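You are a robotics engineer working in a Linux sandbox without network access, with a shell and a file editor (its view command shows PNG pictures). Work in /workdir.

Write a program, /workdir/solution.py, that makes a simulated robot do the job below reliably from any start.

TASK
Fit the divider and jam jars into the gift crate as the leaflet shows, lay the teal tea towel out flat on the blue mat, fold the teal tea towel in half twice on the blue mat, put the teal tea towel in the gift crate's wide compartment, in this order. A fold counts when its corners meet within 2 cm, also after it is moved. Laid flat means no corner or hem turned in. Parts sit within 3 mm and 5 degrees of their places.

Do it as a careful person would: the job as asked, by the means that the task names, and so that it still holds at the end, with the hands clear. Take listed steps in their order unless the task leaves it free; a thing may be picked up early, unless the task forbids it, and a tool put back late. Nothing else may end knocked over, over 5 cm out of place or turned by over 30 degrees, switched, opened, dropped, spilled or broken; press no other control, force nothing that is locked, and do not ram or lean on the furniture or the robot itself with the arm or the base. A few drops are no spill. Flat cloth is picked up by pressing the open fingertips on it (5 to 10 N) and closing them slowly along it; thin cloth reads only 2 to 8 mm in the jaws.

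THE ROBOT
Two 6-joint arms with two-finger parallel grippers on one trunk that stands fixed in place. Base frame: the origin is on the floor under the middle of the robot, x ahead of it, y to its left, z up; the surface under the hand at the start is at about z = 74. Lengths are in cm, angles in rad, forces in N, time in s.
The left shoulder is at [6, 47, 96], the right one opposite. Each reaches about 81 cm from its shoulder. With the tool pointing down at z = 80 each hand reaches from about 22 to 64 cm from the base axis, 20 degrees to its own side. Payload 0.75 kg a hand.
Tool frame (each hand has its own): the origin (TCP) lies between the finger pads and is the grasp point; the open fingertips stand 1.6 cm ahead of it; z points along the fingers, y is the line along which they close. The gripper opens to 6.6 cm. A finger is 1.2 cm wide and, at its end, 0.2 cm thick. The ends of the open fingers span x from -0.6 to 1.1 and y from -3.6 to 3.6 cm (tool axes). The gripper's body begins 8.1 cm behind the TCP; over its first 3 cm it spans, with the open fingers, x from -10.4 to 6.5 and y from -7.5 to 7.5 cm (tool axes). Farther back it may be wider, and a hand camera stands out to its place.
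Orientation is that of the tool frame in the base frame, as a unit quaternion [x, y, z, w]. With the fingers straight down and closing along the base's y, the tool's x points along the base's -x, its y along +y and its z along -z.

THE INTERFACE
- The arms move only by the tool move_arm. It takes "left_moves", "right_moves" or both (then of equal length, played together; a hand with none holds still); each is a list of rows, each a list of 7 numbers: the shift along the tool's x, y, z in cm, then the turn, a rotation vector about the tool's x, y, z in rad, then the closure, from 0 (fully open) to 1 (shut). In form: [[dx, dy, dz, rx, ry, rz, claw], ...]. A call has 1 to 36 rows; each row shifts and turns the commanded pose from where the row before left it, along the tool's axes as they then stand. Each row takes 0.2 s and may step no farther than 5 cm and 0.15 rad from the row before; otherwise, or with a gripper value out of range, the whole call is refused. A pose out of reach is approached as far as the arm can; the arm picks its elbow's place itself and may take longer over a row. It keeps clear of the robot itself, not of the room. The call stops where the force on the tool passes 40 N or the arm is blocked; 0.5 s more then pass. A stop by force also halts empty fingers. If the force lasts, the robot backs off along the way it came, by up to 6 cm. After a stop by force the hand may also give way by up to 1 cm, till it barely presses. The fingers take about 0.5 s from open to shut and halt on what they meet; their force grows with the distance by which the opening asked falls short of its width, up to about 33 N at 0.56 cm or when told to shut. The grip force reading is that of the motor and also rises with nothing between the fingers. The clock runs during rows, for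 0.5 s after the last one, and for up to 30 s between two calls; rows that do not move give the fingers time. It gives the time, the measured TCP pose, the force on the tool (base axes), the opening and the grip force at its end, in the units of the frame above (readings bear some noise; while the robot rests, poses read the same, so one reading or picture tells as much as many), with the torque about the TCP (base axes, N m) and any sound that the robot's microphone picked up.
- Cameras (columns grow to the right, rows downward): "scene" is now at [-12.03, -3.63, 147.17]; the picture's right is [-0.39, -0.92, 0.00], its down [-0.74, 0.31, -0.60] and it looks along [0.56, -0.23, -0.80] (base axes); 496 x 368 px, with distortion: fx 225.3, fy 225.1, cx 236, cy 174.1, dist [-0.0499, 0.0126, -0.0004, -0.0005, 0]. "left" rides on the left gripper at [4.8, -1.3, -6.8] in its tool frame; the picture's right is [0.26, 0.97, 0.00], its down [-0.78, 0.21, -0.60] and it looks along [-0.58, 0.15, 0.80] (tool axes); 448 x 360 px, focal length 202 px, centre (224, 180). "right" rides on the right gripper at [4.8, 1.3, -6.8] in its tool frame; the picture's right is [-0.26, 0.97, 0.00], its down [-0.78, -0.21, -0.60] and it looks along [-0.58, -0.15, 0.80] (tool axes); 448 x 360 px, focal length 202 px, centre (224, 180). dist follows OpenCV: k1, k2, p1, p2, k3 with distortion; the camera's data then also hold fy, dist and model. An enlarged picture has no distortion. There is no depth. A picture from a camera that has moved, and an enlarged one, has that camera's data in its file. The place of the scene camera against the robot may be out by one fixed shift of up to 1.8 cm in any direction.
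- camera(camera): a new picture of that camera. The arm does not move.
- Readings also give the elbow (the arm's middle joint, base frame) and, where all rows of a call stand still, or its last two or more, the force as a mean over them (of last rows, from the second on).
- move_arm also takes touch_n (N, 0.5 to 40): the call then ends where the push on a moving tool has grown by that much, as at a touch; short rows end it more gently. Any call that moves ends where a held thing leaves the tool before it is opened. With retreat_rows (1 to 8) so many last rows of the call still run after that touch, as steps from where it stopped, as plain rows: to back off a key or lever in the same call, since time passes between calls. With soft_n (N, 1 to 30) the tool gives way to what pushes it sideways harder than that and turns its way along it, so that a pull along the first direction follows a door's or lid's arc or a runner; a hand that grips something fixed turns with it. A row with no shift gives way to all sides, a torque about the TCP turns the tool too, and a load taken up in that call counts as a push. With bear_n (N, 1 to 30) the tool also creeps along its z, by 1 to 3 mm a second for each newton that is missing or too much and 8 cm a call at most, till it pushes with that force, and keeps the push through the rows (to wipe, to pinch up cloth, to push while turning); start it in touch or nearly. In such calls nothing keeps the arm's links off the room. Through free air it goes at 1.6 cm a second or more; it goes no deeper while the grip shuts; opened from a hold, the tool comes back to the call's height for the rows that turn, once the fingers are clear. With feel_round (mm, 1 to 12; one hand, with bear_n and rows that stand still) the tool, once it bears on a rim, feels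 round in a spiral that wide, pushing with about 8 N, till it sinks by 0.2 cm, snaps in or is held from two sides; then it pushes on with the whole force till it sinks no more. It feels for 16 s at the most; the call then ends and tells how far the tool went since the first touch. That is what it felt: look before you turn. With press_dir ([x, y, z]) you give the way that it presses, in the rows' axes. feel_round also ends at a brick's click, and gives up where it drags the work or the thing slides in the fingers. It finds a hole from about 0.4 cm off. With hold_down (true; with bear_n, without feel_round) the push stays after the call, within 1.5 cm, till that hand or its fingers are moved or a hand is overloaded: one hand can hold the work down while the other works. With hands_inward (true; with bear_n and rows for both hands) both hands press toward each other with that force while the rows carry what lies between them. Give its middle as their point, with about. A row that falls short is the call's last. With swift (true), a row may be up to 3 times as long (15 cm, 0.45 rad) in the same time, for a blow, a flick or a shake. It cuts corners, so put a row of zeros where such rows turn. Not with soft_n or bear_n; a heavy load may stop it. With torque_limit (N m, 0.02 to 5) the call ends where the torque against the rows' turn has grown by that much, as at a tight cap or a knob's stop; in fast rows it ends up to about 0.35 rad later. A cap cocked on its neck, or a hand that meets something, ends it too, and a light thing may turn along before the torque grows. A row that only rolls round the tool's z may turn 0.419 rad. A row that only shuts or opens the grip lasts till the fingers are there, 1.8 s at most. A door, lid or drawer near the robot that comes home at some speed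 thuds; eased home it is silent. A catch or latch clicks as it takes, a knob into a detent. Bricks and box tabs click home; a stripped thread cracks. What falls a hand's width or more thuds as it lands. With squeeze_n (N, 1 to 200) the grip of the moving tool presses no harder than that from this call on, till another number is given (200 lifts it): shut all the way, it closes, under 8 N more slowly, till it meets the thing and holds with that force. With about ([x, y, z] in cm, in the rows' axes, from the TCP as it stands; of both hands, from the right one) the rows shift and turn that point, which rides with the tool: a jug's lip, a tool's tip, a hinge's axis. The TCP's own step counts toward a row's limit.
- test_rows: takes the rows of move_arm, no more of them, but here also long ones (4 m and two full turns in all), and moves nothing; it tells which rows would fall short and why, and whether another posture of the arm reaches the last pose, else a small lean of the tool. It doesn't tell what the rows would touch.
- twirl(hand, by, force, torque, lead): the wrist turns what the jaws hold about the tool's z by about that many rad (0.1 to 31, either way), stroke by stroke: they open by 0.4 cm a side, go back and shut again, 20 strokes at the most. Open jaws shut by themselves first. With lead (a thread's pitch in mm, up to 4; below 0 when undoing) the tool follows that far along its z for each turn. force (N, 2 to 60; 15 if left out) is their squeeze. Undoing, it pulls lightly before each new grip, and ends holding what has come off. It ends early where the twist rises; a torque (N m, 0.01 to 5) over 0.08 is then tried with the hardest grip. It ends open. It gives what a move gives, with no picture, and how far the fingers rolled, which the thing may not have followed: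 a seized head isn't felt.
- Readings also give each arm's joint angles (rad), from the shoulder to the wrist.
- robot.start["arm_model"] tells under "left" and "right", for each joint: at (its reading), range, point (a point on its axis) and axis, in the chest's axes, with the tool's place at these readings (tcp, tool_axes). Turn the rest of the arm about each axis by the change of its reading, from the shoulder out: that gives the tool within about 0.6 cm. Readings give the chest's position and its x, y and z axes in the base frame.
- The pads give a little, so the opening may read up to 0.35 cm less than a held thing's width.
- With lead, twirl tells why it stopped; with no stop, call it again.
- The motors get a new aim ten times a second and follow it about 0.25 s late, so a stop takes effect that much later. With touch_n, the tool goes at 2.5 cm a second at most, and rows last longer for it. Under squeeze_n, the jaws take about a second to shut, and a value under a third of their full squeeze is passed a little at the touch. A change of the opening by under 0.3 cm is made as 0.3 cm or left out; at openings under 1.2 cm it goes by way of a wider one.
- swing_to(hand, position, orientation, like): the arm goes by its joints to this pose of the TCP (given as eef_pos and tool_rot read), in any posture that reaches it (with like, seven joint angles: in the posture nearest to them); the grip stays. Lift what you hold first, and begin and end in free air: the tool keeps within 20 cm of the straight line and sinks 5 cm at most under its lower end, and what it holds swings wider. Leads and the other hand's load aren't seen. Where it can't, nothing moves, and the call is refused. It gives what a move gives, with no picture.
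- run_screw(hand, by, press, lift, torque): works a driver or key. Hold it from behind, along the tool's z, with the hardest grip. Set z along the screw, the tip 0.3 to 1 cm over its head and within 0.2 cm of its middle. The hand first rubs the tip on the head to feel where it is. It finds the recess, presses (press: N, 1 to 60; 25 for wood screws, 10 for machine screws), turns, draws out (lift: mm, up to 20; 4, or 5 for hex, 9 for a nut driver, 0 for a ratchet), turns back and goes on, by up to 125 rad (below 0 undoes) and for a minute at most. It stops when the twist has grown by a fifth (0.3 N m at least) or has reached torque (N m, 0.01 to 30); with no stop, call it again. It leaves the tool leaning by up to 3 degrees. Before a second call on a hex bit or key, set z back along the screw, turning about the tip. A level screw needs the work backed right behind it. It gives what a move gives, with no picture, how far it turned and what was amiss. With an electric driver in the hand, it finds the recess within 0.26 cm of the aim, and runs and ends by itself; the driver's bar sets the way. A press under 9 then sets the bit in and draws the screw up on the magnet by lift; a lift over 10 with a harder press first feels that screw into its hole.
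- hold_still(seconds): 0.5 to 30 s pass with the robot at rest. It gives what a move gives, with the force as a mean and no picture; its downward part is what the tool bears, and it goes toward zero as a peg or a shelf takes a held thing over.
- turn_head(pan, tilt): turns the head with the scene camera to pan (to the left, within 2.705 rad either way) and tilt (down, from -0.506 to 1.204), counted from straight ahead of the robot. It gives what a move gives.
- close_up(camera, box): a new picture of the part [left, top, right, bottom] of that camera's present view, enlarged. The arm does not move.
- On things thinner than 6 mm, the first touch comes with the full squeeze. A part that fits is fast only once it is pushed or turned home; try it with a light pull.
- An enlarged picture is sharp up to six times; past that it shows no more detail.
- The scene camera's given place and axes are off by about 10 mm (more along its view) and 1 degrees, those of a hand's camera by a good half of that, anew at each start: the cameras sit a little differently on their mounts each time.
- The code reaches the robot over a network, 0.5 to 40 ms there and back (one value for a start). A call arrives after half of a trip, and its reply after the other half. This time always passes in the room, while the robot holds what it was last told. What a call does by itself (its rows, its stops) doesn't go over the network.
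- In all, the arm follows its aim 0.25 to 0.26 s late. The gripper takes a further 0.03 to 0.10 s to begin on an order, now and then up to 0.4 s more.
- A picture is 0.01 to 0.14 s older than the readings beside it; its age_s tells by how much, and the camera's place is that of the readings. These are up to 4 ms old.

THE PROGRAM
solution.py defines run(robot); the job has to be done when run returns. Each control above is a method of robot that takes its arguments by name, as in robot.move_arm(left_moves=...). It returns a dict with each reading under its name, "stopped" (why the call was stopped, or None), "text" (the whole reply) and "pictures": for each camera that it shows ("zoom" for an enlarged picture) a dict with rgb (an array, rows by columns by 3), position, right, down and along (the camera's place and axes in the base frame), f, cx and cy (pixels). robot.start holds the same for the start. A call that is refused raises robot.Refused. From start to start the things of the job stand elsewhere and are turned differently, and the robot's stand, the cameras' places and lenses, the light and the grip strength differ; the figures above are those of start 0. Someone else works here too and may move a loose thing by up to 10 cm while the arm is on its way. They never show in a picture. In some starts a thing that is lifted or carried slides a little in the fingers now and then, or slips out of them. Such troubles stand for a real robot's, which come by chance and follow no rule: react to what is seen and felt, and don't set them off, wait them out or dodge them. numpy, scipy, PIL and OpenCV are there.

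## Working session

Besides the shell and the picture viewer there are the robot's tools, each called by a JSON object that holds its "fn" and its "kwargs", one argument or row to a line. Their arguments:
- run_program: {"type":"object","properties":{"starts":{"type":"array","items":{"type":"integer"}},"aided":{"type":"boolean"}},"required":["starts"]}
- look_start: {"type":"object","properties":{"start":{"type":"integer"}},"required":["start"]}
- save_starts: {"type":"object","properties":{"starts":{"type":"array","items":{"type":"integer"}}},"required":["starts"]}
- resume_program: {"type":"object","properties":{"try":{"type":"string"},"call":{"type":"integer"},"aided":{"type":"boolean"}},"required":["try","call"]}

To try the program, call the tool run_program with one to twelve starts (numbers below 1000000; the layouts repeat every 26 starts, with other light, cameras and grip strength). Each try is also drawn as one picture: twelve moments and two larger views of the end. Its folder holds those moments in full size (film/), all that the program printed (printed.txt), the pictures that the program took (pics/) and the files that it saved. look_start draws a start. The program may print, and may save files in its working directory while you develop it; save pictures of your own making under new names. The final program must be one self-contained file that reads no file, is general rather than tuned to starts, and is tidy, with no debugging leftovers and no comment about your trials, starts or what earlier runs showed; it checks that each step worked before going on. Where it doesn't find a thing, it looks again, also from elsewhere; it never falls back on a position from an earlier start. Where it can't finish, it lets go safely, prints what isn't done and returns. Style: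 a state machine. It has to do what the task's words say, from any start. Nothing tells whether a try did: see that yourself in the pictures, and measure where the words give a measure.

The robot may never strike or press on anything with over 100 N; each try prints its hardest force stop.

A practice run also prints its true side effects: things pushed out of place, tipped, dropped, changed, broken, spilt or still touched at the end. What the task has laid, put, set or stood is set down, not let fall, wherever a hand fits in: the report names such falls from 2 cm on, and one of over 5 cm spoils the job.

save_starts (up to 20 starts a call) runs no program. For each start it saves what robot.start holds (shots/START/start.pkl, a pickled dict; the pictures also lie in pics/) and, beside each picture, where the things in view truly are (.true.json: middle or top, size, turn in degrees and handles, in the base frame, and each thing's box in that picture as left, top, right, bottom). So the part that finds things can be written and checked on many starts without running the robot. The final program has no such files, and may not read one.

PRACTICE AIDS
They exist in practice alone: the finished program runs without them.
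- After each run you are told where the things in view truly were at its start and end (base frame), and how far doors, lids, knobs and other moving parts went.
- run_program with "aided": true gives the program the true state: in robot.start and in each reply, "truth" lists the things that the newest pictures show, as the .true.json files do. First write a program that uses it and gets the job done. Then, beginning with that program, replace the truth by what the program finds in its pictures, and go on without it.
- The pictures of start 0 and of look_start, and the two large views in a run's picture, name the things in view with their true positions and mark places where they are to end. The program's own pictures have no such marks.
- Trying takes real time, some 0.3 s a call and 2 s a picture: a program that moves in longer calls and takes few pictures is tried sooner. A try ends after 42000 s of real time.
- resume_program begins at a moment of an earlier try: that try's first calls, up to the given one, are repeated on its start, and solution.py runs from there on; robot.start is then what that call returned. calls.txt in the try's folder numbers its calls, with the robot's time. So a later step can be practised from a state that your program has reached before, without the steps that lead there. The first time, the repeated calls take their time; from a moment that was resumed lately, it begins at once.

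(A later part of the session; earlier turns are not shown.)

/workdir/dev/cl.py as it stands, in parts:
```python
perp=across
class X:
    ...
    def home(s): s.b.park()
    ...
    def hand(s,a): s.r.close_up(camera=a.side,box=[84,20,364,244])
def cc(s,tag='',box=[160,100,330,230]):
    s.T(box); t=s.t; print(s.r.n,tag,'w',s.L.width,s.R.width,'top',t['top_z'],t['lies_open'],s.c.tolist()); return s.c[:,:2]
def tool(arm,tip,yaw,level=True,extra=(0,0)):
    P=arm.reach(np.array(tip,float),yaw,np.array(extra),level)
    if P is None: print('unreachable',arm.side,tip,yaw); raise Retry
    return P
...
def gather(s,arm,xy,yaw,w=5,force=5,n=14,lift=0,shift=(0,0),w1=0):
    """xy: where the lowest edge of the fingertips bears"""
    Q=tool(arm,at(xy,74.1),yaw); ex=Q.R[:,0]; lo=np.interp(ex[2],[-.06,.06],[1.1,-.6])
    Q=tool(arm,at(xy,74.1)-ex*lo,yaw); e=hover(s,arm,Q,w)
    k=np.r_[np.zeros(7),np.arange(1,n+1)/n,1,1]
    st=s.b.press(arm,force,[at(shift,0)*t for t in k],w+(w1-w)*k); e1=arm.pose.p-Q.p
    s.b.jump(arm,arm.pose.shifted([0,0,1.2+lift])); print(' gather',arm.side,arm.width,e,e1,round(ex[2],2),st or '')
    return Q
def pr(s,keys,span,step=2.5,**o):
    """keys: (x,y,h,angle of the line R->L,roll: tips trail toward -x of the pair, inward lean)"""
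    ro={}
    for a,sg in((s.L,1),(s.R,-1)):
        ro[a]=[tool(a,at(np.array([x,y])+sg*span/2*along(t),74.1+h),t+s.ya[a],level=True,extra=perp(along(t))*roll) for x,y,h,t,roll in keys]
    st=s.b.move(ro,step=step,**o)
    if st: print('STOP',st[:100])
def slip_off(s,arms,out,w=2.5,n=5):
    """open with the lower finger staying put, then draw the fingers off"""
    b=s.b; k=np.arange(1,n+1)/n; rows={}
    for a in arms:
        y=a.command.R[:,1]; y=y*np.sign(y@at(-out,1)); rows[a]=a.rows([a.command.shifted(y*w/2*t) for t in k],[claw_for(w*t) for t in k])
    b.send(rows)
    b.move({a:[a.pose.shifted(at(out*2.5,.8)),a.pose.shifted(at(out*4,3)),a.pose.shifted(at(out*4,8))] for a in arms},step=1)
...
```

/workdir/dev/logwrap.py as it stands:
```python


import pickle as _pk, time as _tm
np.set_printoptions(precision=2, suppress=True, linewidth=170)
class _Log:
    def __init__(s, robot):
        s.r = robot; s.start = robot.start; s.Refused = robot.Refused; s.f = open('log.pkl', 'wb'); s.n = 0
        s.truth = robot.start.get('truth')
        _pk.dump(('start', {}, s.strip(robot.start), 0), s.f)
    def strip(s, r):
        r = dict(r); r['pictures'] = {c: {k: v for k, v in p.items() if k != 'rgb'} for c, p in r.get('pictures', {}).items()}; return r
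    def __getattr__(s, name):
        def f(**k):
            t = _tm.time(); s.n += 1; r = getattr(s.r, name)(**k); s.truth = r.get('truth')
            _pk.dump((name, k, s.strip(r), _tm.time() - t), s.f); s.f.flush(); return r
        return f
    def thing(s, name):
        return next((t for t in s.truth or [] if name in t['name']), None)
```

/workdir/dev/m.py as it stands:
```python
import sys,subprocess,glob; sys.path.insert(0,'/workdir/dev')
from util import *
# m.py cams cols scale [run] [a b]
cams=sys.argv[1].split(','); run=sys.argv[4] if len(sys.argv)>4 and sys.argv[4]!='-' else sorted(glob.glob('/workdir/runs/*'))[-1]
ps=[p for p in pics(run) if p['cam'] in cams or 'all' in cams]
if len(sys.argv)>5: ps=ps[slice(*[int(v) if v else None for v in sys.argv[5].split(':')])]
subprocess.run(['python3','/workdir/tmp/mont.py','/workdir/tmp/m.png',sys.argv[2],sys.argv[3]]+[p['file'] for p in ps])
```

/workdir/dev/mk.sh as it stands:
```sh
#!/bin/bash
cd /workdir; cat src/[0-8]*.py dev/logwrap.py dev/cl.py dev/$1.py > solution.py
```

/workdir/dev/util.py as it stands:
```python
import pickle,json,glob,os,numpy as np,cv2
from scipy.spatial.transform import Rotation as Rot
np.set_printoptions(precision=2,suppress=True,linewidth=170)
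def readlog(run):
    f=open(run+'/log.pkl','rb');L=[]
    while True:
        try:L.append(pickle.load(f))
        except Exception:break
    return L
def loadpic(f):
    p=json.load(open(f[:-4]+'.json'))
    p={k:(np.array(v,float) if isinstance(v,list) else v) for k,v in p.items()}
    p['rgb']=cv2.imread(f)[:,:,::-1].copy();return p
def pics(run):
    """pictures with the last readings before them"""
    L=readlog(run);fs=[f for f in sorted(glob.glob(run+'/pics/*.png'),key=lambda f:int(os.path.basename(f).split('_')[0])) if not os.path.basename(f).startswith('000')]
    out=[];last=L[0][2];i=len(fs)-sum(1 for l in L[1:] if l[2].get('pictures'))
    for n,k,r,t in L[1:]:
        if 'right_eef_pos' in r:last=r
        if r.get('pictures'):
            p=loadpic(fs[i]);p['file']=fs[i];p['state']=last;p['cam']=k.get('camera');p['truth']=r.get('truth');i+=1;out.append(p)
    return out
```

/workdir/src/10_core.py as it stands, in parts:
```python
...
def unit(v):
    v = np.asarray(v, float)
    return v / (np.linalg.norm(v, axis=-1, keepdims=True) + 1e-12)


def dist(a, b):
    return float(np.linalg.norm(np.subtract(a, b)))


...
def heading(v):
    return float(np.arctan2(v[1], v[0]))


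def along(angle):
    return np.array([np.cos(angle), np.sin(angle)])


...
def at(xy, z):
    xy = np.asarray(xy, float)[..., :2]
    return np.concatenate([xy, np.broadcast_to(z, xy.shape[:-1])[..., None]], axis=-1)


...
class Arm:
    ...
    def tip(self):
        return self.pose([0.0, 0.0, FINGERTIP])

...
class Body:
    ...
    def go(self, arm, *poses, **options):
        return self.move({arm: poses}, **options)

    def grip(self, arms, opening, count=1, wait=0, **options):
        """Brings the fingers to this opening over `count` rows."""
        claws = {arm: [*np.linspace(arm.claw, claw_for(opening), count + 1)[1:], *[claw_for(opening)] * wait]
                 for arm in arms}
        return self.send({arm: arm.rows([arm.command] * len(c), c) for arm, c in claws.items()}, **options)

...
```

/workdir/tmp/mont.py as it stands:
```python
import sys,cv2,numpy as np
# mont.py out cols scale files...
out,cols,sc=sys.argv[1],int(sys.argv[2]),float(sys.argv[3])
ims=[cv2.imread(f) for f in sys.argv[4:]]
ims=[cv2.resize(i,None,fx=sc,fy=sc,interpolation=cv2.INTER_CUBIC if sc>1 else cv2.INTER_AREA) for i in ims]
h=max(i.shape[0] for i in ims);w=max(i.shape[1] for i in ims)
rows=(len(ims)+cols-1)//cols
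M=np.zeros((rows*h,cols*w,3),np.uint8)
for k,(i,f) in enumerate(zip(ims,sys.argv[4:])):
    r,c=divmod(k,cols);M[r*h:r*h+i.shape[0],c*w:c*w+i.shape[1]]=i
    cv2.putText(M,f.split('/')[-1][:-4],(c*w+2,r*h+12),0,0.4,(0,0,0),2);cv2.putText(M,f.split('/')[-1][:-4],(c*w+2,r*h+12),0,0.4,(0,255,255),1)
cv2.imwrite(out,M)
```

{"fn": "resume_program", "kwargs": {
  "try": "runs/011_start0",
  "call": 75,
  "aided": true
}}

```text
start 0: the program ran to its end; ended at 136 s after 22 calls; force stops 0; side effects: none; picture: runs/041_start0/film.png
truly, at the start (base frame, cm): crate divider middle [51.5, -46.5, 77.0], turned 170.0 degrees; strawberry jam jar middle [39.1, -49.0, 78.0], turned 170.0 degrees; quince jam jar middle [44.8, -54.3, 78.0], turned 170.0 degrees; gooseberry jam jar middle [40.6, -40.1, 78.0], turned 170.0 degrees; rhubarb jam jar middle [47.7, -37.0, 78.0], turned 170.0 degrees; blackberry jam jar middle [46.2, -45.6, 78.0], turned 170.0 degrees; teal tea towel middle [45.3, 19.8, 75.5], its own corners [[56.1, 5.2, 74.1], [66.2, 19.0, 74.1], [25.9, 18.1, 74.1], [34.6, 8.8, 74.1]], 37% lying open; blue mat top [45.0, -7.0, 74.0], turned -90.0 degrees; gift crate's wide compartment top [45.5, -45.5, 74.6], turned 170.0 degrees; gift crate middle [49.0, -46.1, 76.1], turned 170.0 degrees
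truly, at the end (base frame, cm): crate divider middle [51.5, -46.5, 77.0], turned 170.0 degrees; strawberry jam jar middle [39.1, -49.0, 78.0], turned 170.0 degrees; quince jam jar middle [44.8, -54.3, 78.0], turned 170.0 degrees; gooseberry jam jar middle [40.6, -40.1, 78.0], turned 170.0 degrees; rhubarb jam jar middle [47.7, -37.0, 78.0], turned 170.0 degrees; blackberry jam jar middle [46.2, -45.6, 78.0], turned 170.0 degrees; teal tea towel middle [45.2, -9.7, 75.6], its own corners [[48.1, 0.2, 74.1], [33.8, -1.2, 74.1], [40.7, -7.3, 74.1], [50.8, -4.6, 74.1]], 25% lying open; blue mat top [45.0, -7.0, 74.0], turned -90.0 degrees; gift crate's wide compartment top [45.5, -45.5, 74.6], turned 170.0 degrees; gift crate middle [49.0, -46.1, 76.1], turned 170.0 degrees
3  w 4.03 3.96 top 75.4 0.98 [[61.3, 15.4, 74.6], [28.1, 14.5, 74.1], [31.8, -30.2, 74.1], [64.8, -28.2, 74.1]]
 gather right 0.22 [-0.13  0.02  0.7 ] [0.31 0.16 0.08] -0.12 
8 pinch w 4.03 0.22 top 76.0 0.91 [[61.4, 14.3, 74.5], [28.8, 13.1, 74.1], [32.4, -29.4, 74.1], [64.1, -27.2, 74.1]]
11 8 w 4.03 0.22 top 83.5 0.76 [[62.1, 9.5, 74.5], [29.1, 10.8, 74.1], [32.1, -26.7, 74.1], [64.0, -22.5, 74.1]]
13 16 w 4.03 0.22 top 91.5 0.43 [[60.5, 0.3, 74.4], [30.2, 2.1, 74.1], [33.3, -18.2, 74.1], [61.4, -15.3, 74.1]]
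15 24 w 4.03 0.22 top 99.6 0.13 [[51.3, -7.9, 74.1], [36.0, -5.9, 74.1], [40.3, -10.0, 74.1], [51.8, -12.4, 74.1]]
18 down w 4.03 0.22 top 78.5 0.25 [[48.0, 0.0, 74.1], [34.0, -1.1, 74.1], [40.7, -7.3, 74.1], [50.7, -4.6, 74.1]]
22 rel w 4.03 2.48 top 78.2 0.25 [[48.1, 0.2, 74.1], [33.8, -1.2, 74.1], [40.7, -7.3, 74.1], [50.8, -4.6, 74.1]]
```

```bash
cd /workdir && python3 dev/m.py all 3 1
```

```text
(no output)
```

View /workdir/tmp/m.png

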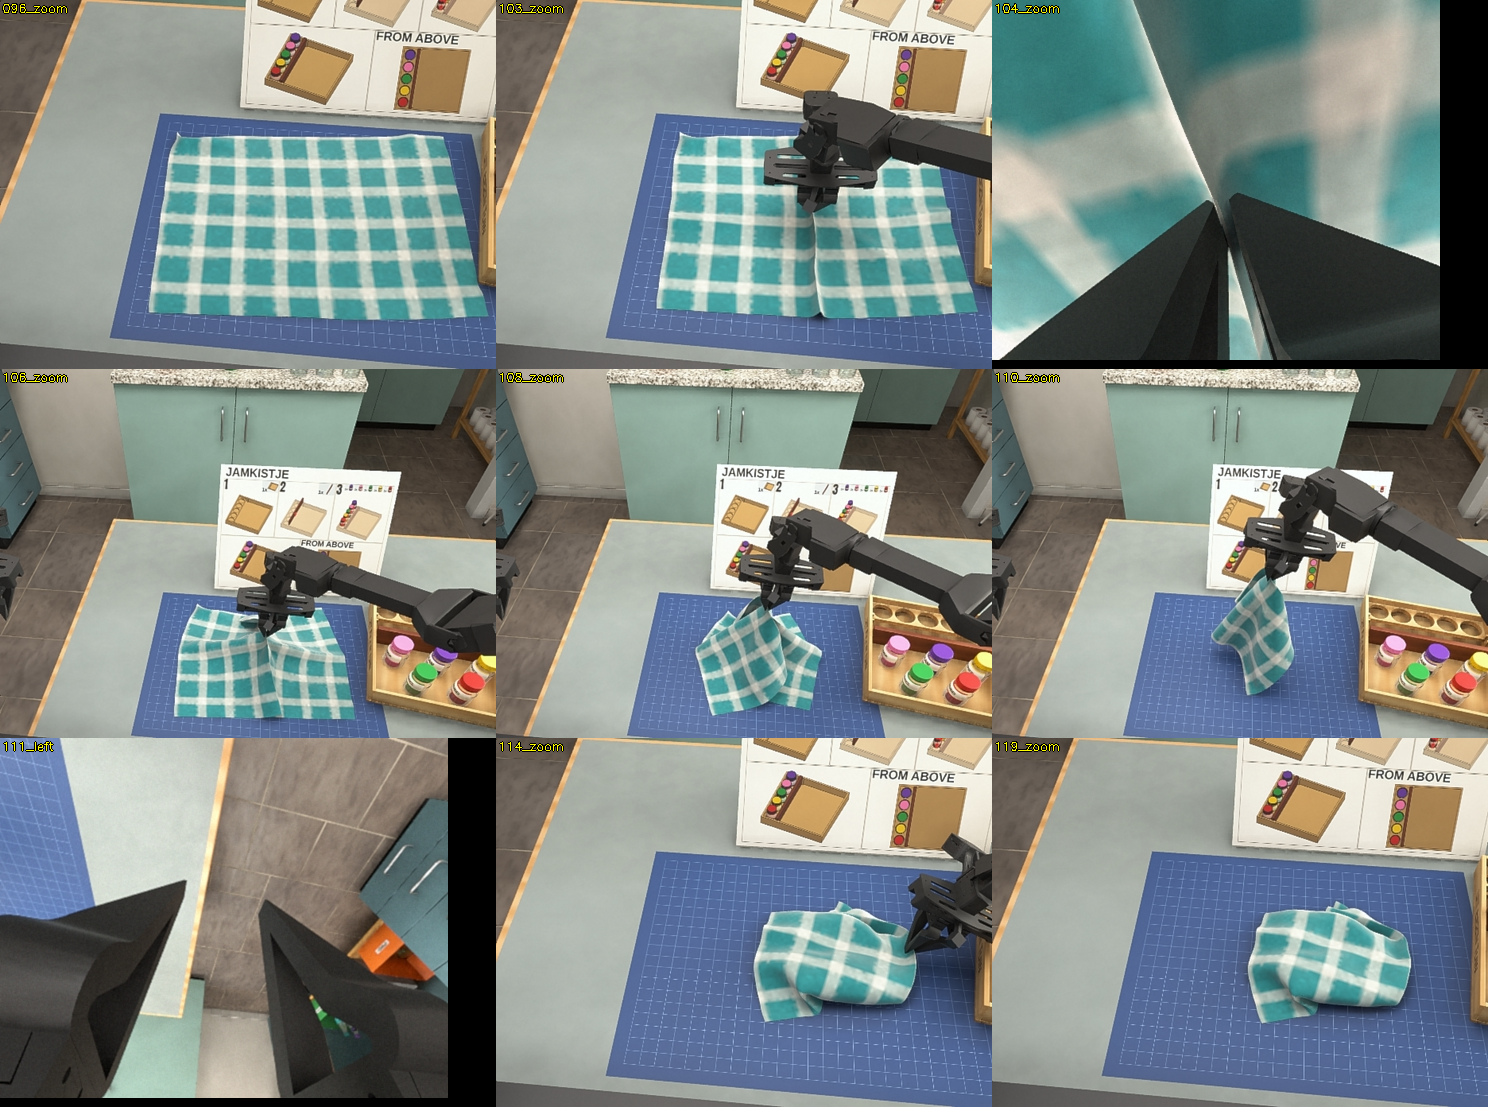

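```bash
cd /workdir && cat > dev/e31.py <<'EOF'
def solo(x,a,keys,yaw,step=2.5,**o):
    """keys: (xy,h,lean vector)"""
    st=x.b.go(a,*[tool(a,at(np.array(p,float),74.1+h),yaw,level=False,extra=np.array(l,float)) for p,h,l in keys],step=step,**o)
    if st: print('STOP',st[:100])
def run(robot):
    x=X(robot); b=x.b; L,R=b.arms; W=[150,20,370,220]
    c=cc(x); hem=c.mean(0); u=unit(c[0]+c[1]-c[2]-c[3]); print(u)
    if abs(u[1])<.8: u=unit(c[0]+c[3]-c[2]-c[1])
    u=u*np.sign(u[1]); d=-perp(u); yaw=heading(d); m=hem+7*d
    gather(x,R,m,yaw,5,7); cc(x,'pinch'); x.hand(R)
    Z=(0,0)
    solo(x,R,[(m,8,Z)],yaw,1.5); cc(x,'8',W)
    solo(x,R,[(m,16,Z)],yaw,1.5); cc(x,'16',W)
    solo(x,R,[(m,24,Z)],yaw,1.5); cc(x,'24',W)
    p=m-2*u; h=20
    solo(x,R,[(p+3*u,23,Z),(p,h,Z),(p-7*u,h-4,u*.1),(p-u*h*.6,h*.5,u*.3),(p-u*(h-2),3,u*.5),(p-u*h,.8,u*.5)],yaw,1.5); cc(x,'down')
    slip_off(x,(R,),-u); x.home(); cc(x,'rel')
EOF
bash dev/mk.sh e31
```

```text
(no output)
```

{"fn": "resume_program", "kwargs": {
  "try": "runs/021_start0",
  "call": 123,
  "aided": true
}}

```text
start 0: the program ran to its end; ended at 213 s after 21 calls; force stops 0; side effects: none; picture: runs/042_start0/film.png
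truly, at the start (base frame, cm): crate divider middle [51.5, -46.5, 77.0], turned 170.0 degrees; strawberry jam jar middle [39.1, -49.0, 78.0], turned 170.0 degrees; quince jam jar middle [44.8, -54.3, 78.0], turned 170.0 degrees; gooseberry jam jar middle [40.6, -40.1, 78.0], turned 170.0 degrees; rhubarb jam jar middle [47.7, -37.0, 78.0], turned 170.0 degrees; blackberry jam jar middle [46.2, -45.6, 78.0], turned 170.0 degrees; teal tea towel middle [45.3, 19.8, 75.5], its own corners [[56.1, 5.2, 74.1], [66.2, 19.0, 74.1], [25.9, 18.1, 74.1], [34.6, 8.8, 74.1]], 37% lying open; blue mat top [45.0, -7.0, 74.0], turned -90.0 degrees; gift crate's wide compartment top [45.5, -45.5, 74.6], turned 170.0 degrees; gift crate middle [49.0, -46.1, 76.1], turned 170.0 degrees
truly, at the end (base frame, cm): crate divider middle [51.5, -46.5, 77.0], turned 170.0 degrees; strawberry jam jar middle [39.1, -49.0, 78.0], turned 170.0 degrees; quince jam jar middle [44.8, -54.3, 78.0], turned 170.0 degrees; gooseberry jam jar middle [40.6, -40.1, 78.0], turned 170.0 degrees; rhubarb jam jar middle [47.7, -37.0, 78.0], turned 170.0 degrees; blackberry jam jar middle [46.2, -45.6, 78.0], turned 170.0 degrees; teal tea towel middle [43.0, -7.0, 74.9], its own corners [[34.8, 5.2, 74.1], [35.3, 4.4, 74.3], [35.2, -0.5, 74.1], [37.7, 5.1, 74.1]], 25% lying open; blue mat top [45.0, -7.0, 74.0], turned -90.0 degrees; gift crate's wide compartment top [45.5, -45.5, 74.6], turned 170.0 degrees; gift crate middle [49.0, -46.1, 76.1], turned 170.0 degrees
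3  w 3.96 4.03 top 75.7 0.51 [[32.9, 27.7, 74.7], [34.7, 28.1, 74.6], [36.5, -17.1, 74.3], [36.5, -17.6, 74.1]]
[-0.06  1.  ]
 gather right 0.29 [0.09 0.28 1.21] [0.29 0.67 0.07] -0.48 
8 pinch w 3.96 0.29 top 79.2 0.45 [[33.7, 26.7, 74.7], [35.5, 26.8, 74.6], [37.8, -14.6, 74.3], [37.9, -15.5, 74.1]]
11 8 w 3.96 0.29 top 85.0 0.39 [[34.0, 23.9, 74.7], [35.8, 24.0, 74.6], [37.9, -12.8, 74.3], [38.0, -13.6, 74.1]]
13 16 w 3.96 0.29 top 92.2 0.24 [[34.1, 16.6, 74.6], [35.7, 16.7, 74.5], [36.2, -4.9, 74.3], [36.2, -5.7, 74.1]]
15 24 w 3.96 0.29 top 99.7 0.09 [[35.5, 9.0, 76.1], [36.1, 9.7, 77.4], [36.8, 4.6, 77.0], [37.6, 6.1, 75.1]]
17 down w 3.96 0.29 top 78.6 0.25 [[34.8, 5.1, 74.1], [35.3, 4.3, 74.3], [35.2, -0.6, 74.1], [37.7, 5.1, 74.1]]
21 rel w 3.96 2.52 top 78.1 0.25 [[34.8, 5.2, 74.1], [35.3, 4.4, 74.3], [35.2, -0.5, 74.1], [37.7, 5.1, 74.1]]
```

```bash
cd /workdir && python3 dev/m.py all 4 0.8
```

```text
(no output)
```

View /workdir/tmp/m.png

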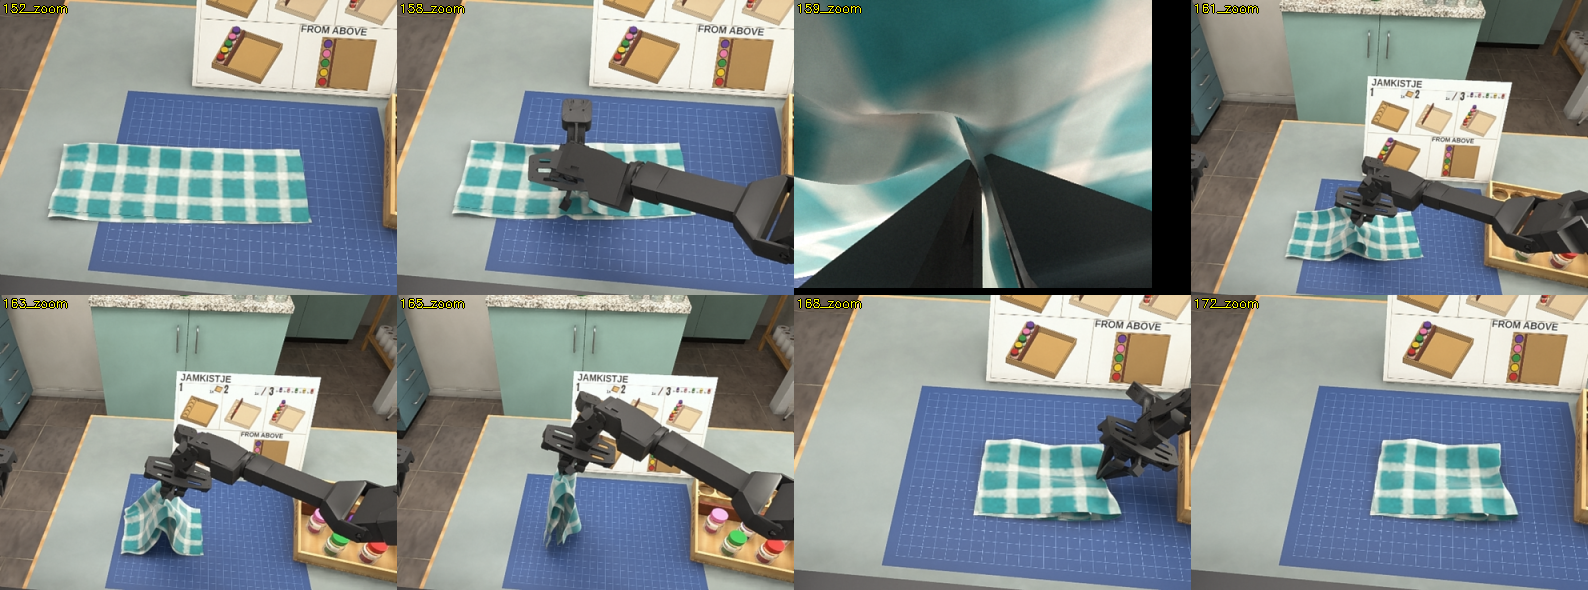

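```bash
cd /workdir && python3 dev/m.py scene 3 1.25 - 2:
```

```text
(no output)
```

View /workdir/tmp/m.png

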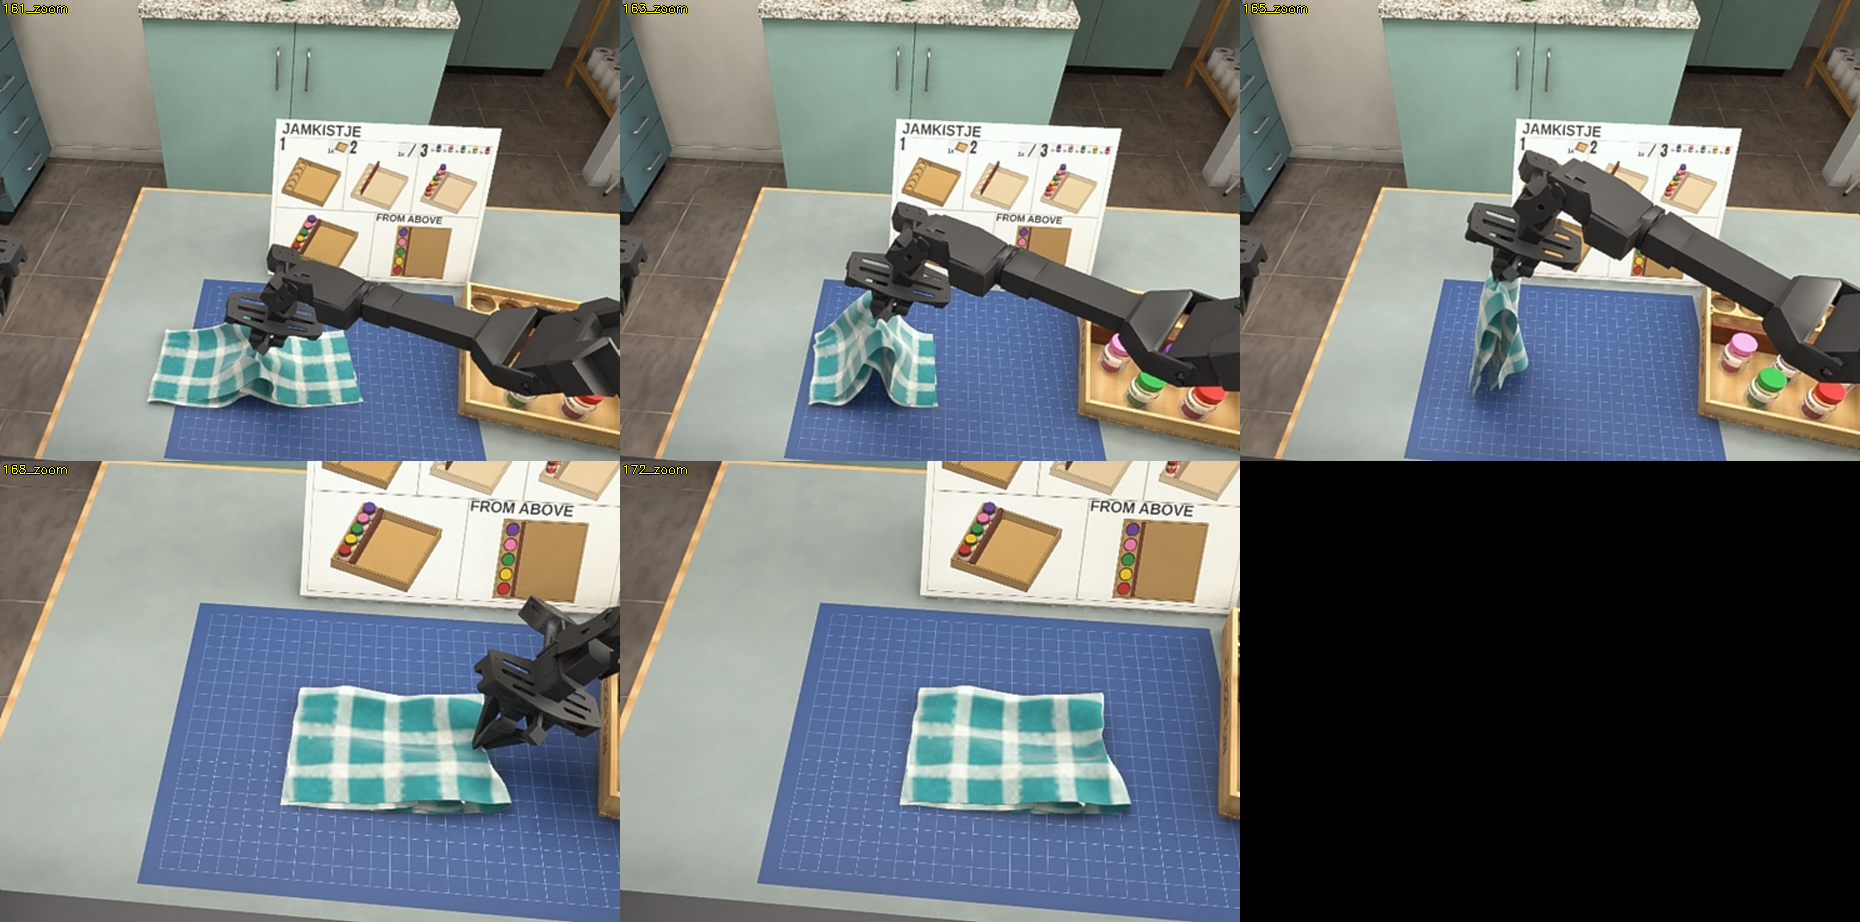

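```bash
cd /workdir && cat >> dev/cl.py <<'EOF'
def solo(x,a,keys,yaw,step=2.5,**o):
    """keys: (xy,h,lean vector)"""
    st=x.b.go(a,*[tool(a,at(np.array(p,float),74.1+h),yaw,level=False,extra=np.array(l,float)) for p,h,l in keys],step=step,**o)
    if st: print('STOP',st[:100])
def profile(L,slack=10,roll=.5):
    """(distance before the end, height, roll)"""
    T=L-2+slack
    return [(T,L+1,0),(T-slack,L-2,.1*roll),((L-2)*.5,(L-2)*.5+.3,.6*roll),(2,2.5,roll),(0,.8,roll)]
def gaps(c):
    return [round(dist(c[i],c[j]),1) for i,j in((0,1),(2,3),(0,3),(1,2),(0,2),(1,3))]
def fold1(x,inset=1.5,w=5,xe=49,Y=-7,W=[150,20,370,220]):
    b=x.b; L,R=b.arms
    c=cc(x); pl=(c[0]+c[1])/2; pr_=(c[2]+c[3])/2; d=unit(pl-pr_); t=heading(d); u=perp(d)
    gather(x,R,pr_+inset*d,t,w,5); c1=x.T()[:,:2]; x.hand(R); print('  moved',(c1-c)@u,(c1-c)@d)
    pl=(c1[0]+c1[1])/2
    gather(x,L,pl-inset*d,t-np.pi,w,5); c1=x.T()[:,:2]; x.hand(L); print('  moved',(c1-c)@u,(c1-c)@d)
    t=heading(L.tip-R.tip); x.ya={R:0,L:-np.pi}; span=dist(L.tip[:2],R.tip[:2])+.3; mid=(L.tip+R.tip)[:2]/2; H=np.pi/2; h=14.5
    P=profile(h)
    pr(x,[(*mid,h*.5,t,0),(*mid,h+3,t,0),(xe-P[0][0],Y,h+3,H,0)],span); cc(x,'hang',W)
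    pr(x,[(xe-s,Y,z,H,r) for s,z,r in P],span,step=1.5); cc(x,'down')
    slip_off(x,(L,R),along(0)); x.home(); c=cc(x,'rel'); print(gaps(c)); return c
EOF
cat > dev/e32.py <<'EOF'
def run(robot):
    x=X(robot); fold1(x)
EOF
bash dev/mk.sh e32
```

```text
(no output)
```

{"fn": "resume_program", "kwargs": {
  "try": "runs/011_start0",
  "call": 75,
  "aided": true
}}

```text
start 0: the program ran to its end; ended at 156 s after 24 calls; force stops 0; side effects: none; picture: runs/043_start0/film.png
truly, at the start (base frame, cm): crate divider middle [51.5, -46.5, 77.0], turned 170.0 degrees; strawberry jam jar middle [39.1, -49.0, 78.0], turned 170.0 degrees; quince jam jar middle [44.8, -54.3, 78.0], turned 170.0 degrees; gooseberry jam jar middle [40.6, -40.1, 78.0], turned 170.0 degrees; rhubarb jam jar middle [47.7, -37.0, 78.0], turned 170.0 degrees; blackberry jam jar middle [46.2, -45.6, 78.0], turned 170.0 degrees; teal tea towel middle [45.3, 19.8, 75.5], its own corners [[56.1, 5.2, 74.1], [66.2, 19.0, 74.1], [25.9, 18.1, 74.1], [34.6, 8.8, 74.1]], 37% lying open; blue mat top [45.0, -7.0, 74.0], turned -90.0 degrees; gift crate's wide compartment top [45.5, -45.5, 74.6], turned 170.0 degrees; gift crate middle [49.0, -46.1, 76.1], turned 170.0 degrees
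truly, at the end (base frame, cm): crate divider middle [51.5, -46.5, 77.0], turned 170.0 degrees; strawberry jam jar middle [39.1, -49.0, 78.0], turned 170.0 degrees; quince jam jar middle [44.8, -54.3, 78.0], turned 170.0 degrees; gooseberry jam jar middle [40.6, -40.1, 78.0], turned 170.0 degrees; rhubarb jam jar middle [47.7, -37.0, 78.0], turned 170.0 degrees; blackberry jam jar middle [46.2, -45.6, 78.0], turned 170.0 degrees; teal tea towel middle [41.9, -6.5, 74.2], its own corners [[34.6, 16.0, 74.1], [34.5, 16.4, 74.4], [33.7, -28.6, 74.2], [34.0, -29.1, 74.2]], 50% lying open; blue mat top [45.0, -7.0, 74.0], turned -90.0 degrees; gift crate's wide compartment top [45.5, -45.5, 74.6], turned 170.0 degrees; gift crate middle [49.0, -46.1, 76.1], turned 170.0 degrees
3  w 4.03 3.96 top 75.4 0.98 [[61.3, 15.4, 74.6], [28.1, 14.5, 74.1], [31.8, -30.2, 74.1], [64.8, -28.2, 74.1]]
 gather right 0.25 [-0.16 -0.01  0.8 ] [0.03 0.05 0.07] 0.0 
  moved [-0.04  0.35 -2.36  1.88] [ 0.5  -0.57 -0.59 -0.85]
 gather left 0.22 [-0.03 -0.05  0.74] [ 0.2  -0.36  0.12] 0.0 
  moved [ 1.9  -1.39 -2.17  1.85] [ 1.36 -0.21 -0.48 -0.55]
18 hang w 0.22 0.25 top 93.8 0.12 [[26.3, 15.9, 77.2], [25.1, 15.9, 77.3], [24.9, -29.0, 76.4], [27.3, -28.6, 76.3]]
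20 down w 0.22 0.25 top 77.4 0.49 [[34.7, 16.1, 74.1], [34.7, 16.3, 74.2], [33.6, -28.6, 74.2], [34.0, -29.1, 74.2]]
24 rel w 2.48 2.48 top 75.7 0.5 [[34.6, 16.0, 74.1], [34.5, 16.4, 74.4], [33.7, -28.6, 74.2], [34.0, -29.1, 74.2]]
[0.4, 0.6, 45.1, 45.0, 44.6, 45.5]
```

```bash
cd /workdir && python3 dev/m.py all 4 0.8
```

```text
(no output)
```

View /workdir/tmp/m.png

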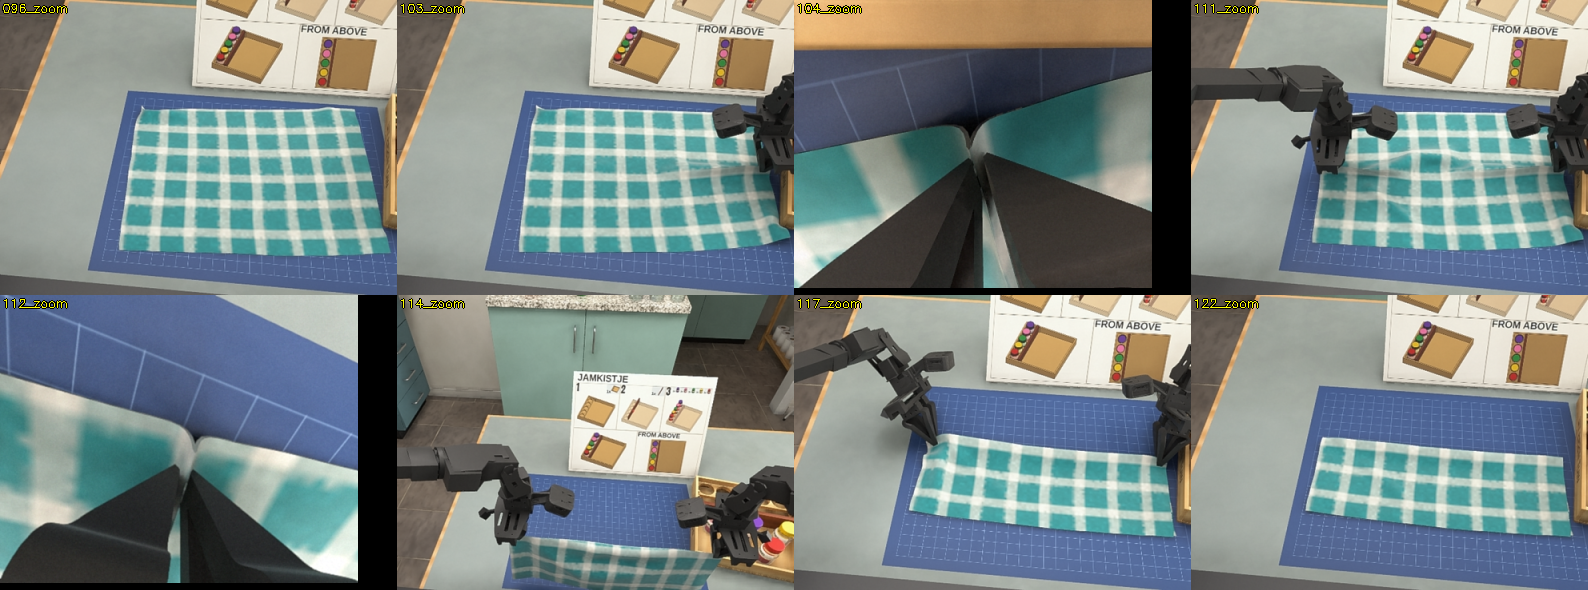

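```bash
cd /workdir && tail -3 runs/043_start0/calls.txt | cut -c1-200 && cat >> dev/cl.py <<'EOF'
def fold2(x,inset=4.5,w=5,force=7,pre=None,lay=-np.pi/2,end=(42,-18),W=[150,20,370,220],slack=10):
    b=x.b; L,R=b.arms
    c=cc(x); hem=c.mean(0); u=unit(c[0]+c[1]-c[2]-c[3]); d=-perp(u); yaw=heading(d); m=hem+inset*d
    if pre:
        gather(x,R,hem+pre*d,yaw,w,force); c1=x.T()[:,:2]; print('  moved',(c1-c)@u,(c1-c)@d)
        b.grip([R],w,4)
    gather(x,R,m,yaw,w,force); c1=x.T()[:,:2]; x.hand(R); print('  moved',(c1-c)@u,(c1-c)@d)
    Z=(0,0); v=along(lay); P=profile(20.5,slack); end=np.array(end,float)
    solo(x,R,[(m,8,Z)],yaw,1.5); cc(x,'8',W)
    y2=lay+np.pi/2
    solo(x,R,[(m,24,Z)],yaw,1.5); solo(x,R,[(end-v*P[0][0],24,Z)],y2); cc(x,'24',W)
    solo(x,R,[(end-v*s,z,-v*r) for s,z,r in P],y2,1.5); cc(x,'down')
    slip_off(x,(R,),v); x.home(); c=cc(x,'rel'); print(gaps(c)); return c
EOF
cat > dev/e33.py <<'EOF'
def run(robot):
    x=X(robot); fold2(x,end=(40,-22))
EOF
bash dev/mk.sh e33
```

```text
97 151.1 s move_arm
98 156.0 s move_arm
99 156.0 s close_up
```

{"fn": "resume_program", "kwargs": {
  "try": "runs/043_start0",
  "call": 99,
  "aided": true
}}

```text
start 0: the program ran to its end; ended at 195 s after 20 calls; force stops 0; side effects: none; picture: runs/044_start0/film.png
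truly, at the start (base frame, cm): crate divider middle [51.5, -46.5, 77.0], turned 170.0 degrees; strawberry jam jar middle [39.1, -49.0, 78.0], turned 170.0 degrees; quince jam jar middle [44.8, -54.3, 78.0], turned 170.0 degrees; gooseberry jam jar middle [40.6, -40.1, 78.0], turned 170.0 degrees; rhubarb jam jar middle [47.7, -37.0, 78.0], turned 170.0 degrees; blackberry jam jar middle [46.2, -45.6, 78.0], turned 170.0 degrees; teal tea towel middle [45.3, 19.8, 75.5], its own corners [[56.1, 5.2, 74.1], [66.2, 19.0, 74.1], [25.9, 18.1, 74.1], [34.6, 8.8, 74.1]], 37% lying open; blue mat top [45.0, -7.0, 74.0], turned -90.0 degrees; gift crate's wide compartment top [45.5, -45.5, 74.6], turned 170.0 degrees; gift crate middle [49.0, -46.1, 76.1], turned 170.0 degrees
truly, at the end (base frame, cm): crate divider middle [51.5, -46.5, 77.0], turned 170.0 degrees; strawberry jam jar middle [39.1, -49.0, 78.0], turned 170.0 degrees; quince jam jar middle [44.8, -54.3, 78.0], turned 170.0 degrees; gooseberry jam jar middle [40.6, -40.1, 78.0], turned 170.0 degrees; rhubarb jam jar middle [47.7, -37.0, 78.0], turned 170.0 degrees; blackberry jam jar middle [46.2, -45.6, 78.0], turned 170.0 degrees; teal tea towel middle [39.8, -11.4, 75.1], its own corners [[30.1, -2.1, 74.1], [30.2, -3.1, 74.7], [35.1, -4.9, 74.1], [30.0, -2.5, 74.1]], 24% lying open; blue mat top [45.0, -7.0, 74.0], turned -90.0 degrees; gift crate's wide compartment top [45.5, -45.5, 74.6], turned 170.0 degrees; gift crate middle [49.0, -46.1, 76.1], turned 170.0 degrees
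3  w 2.48 2.48 top 75.7 0.5 [[34.6, 16.0, 74.1], [34.5, 16.4, 74.4], [33.7, -28.6, 74.2], [34.0, -29.1, 74.2]]
 gather right 0.25 [-0.05  0.01  0.86] [0.19 0.15 0.11] 0.0 
  moved [-1.83 -3.03  4.44  2.56] [-1.77 -2.15 -3.97 -2.34]
11 8 w 2.48 0.25 top 84.3 0.4 [[31.4, 11.7, 74.1], [30.9, 10.8, 74.3], [27.9, -20.4, 74.1], [29.6, -23.1, 74.2]]
14 24 w 2.48 0.25 top 99.8 0.09 [[34.1, 9.6, 76.8], [36.1, 12.3, 78.3], [32.2, 5.9, 79.0], [33.2, 9.1, 77.0]]
16 down w 2.48 0.25 top 79.2 0.23 [[30.2, -2.2, 74.1], [30.2, -3.3, 74.7], [35.1, -5.0, 74.1], [30.0, -2.7, 74.1]]
20 rel w 2.48 2.48 top 79.1 0.24 [[30.1, -2.1, 74.1], [30.2, -3.1, 74.7], [35.1, -4.9, 74.1], [30.0, -2.5, 74.1]]
[1.0, 5.6, 0.4, 5.2, 5.7, 0.6]
```

```bash
cd /workdir && python3 dev/m.py all 3 0.9 - 1:
```

```text
(no output)
```

View /workdir/tmp/m.png

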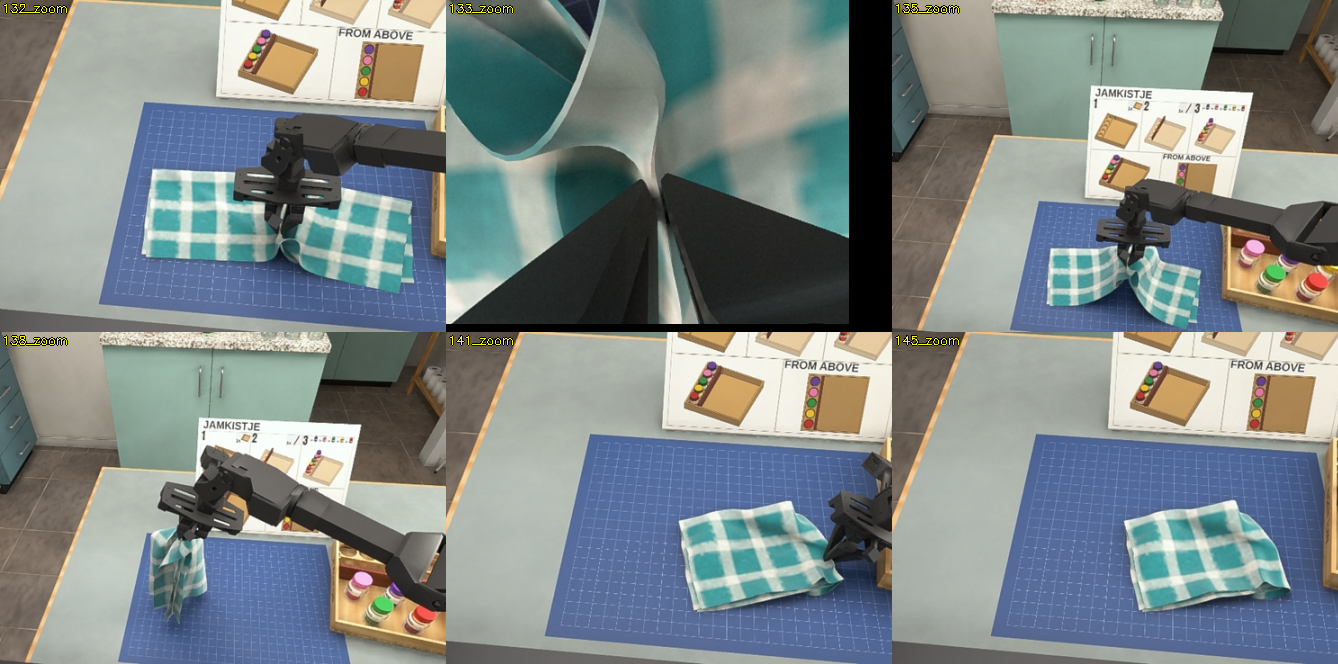

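```bash
cd /workdir && cat > dev/e33.py <<'EOF'
def run(robot):
    x=X(robot); fold2(x,end=(40,-22),pre=14,inset=7)
EOF
sed -i 's/        b.grip(\[R\],w,4)/        x.hand(R); b.grip([R],w,4); b.go(R,R.pose.shifted([0,0,4])); cc(x,"pre")/' dev/cl.py; bash dev/mk.sh e33
```

```text
(no output)
```

{"fn": "resume_program", "kwargs": {
  "try": "runs/043_start0",
  "call": 99,
  "aided": true
}}

```text
start 0: the program ran to its end; ended at 207 s after 29 calls; force stops 0; side effects: none; picture: runs/045_start0/film.png
truly, at the start (base frame, cm): crate divider middle [51.5, -46.5, 77.0], turned 170.0 degrees; strawberry jam jar middle [39.1, -49.0, 78.0], turned 170.0 degrees; quince jam jar middle [44.8, -54.3, 78.0], turned 170.0 degrees; gooseberry jam jar middle [40.6, -40.1, 78.0], turned 170.0 degrees; rhubarb jam jar middle [47.7, -37.0, 78.0], turned 170.0 degrees; blackberry jam jar middle [46.2, -45.6, 78.0], turned 170.0 degrees; teal tea towel middle [45.3, 19.8, 75.5], its own corners [[56.1, 5.2, 74.1], [66.2, 19.0, 74.1], [25.9, 18.1, 74.1], [34.6, 8.8, 74.1]], 37% lying open; blue mat top [45.0, -7.0, 74.0], turned -90.0 degrees; gift crate's wide compartment top [45.5, -45.5, 74.6], turned 170.0 degrees; gift crate middle [49.0, -46.1, 76.1], turned 170.0 degrees
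truly, at the end (base frame, cm): crate divider middle [51.5, -46.5, 77.0], turned 170.0 degrees; strawberry jam jar middle [39.1, -49.0, 78.0], turned 170.0 degrees; quince jam jar middle [44.8, -54.3, 78.0], turned 170.0 degrees; gooseberry jam jar middle [40.6, -40.1, 78.0], turned 170.0 degrees; rhubarb jam jar middle [47.7, -37.0, 78.0], turned 170.0 degrees; blackberry jam jar middle [46.2, -45.6, 78.0], turned 170.0 degrees; teal tea towel middle [40.5, -8.8, 75.4], its own corners [[47.3, 7.5, 74.1], [33.5, -1.8, 75.6], [37.2, -1.3, 74.2], [34.4, -11.0, 74.1]], 26% lying open; blue mat top [45.0, -7.0, 74.0], turned -90.0 degrees; gift crate's wide compartment top [45.5, -45.5, 74.6], turned 170.0 degrees; gift crate middle [49.0, -46.1, 76.1], turned 170.0 degrees
3  w 2.48 2.48 top 75.7 0.5 [[34.6, 16.0, 74.1], [34.5, 16.4, 74.4], [33.7, -28.6, 74.2], [34.0, -29.1, 74.2]]
 gather right 0.22 [ 0.02 -0.18  0.79] [ 0.48 -0.24  0.12] -0.2 
  moved [-0.65 -1.35  0.73  0.53] [2.91 3.02 1.99 2.19]
12 pre w 2.48 5.0 top 76.4 0.47 [[37.5, 15.5, 74.1], [37.6, 15.2, 74.5], [35.6, -27.9, 74.3], [36.1, -28.5, 74.2]]
 gather right 0.22 [-0.01  0.26  1.57] [0.27 0.5  0.11] 0.0 
  moved [-0.45 -1.45  2.33  1.93] [2.91 3.02 1.66 1.67]
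20 8 w 2.48 0.22 top 83.7 0.42 [[37.6, 15.5, 74.1], [35.7, 11.6, 74.3], [34.5, -24.2, 74.2], [35.7, -27.2, 74.2]]
23 24 w 2.48 0.22 top 100.4 0.15 [[46.6, 8.1, 74.4], [36.3, 10.2, 77.6], [39.1, 4.8, 76.8], [34.6, -7.4, 74.1]]
25 down w 2.48 0.22 top 77.6 0.26 [[47.3, 7.5, 74.1], [33.6, -1.9, 75.7], [37.1, -1.3, 74.3], [34.4, -11.0, 74.1]]
29 rel w 2.48 2.52 top 77.7 0.26 [[47.3, 7.5, 74.1], [33.5, -1.8, 75.6], [37.2, -1.3, 74.2], [34.4, -11.0, 74.1]]
[16.6, 10.1, 22.6, 3.7, 13.4, 9.2]
```

```bash
cd /workdir && python3 dev/m.py all 3 0.9 - 1:
```

```text
(no output)
```

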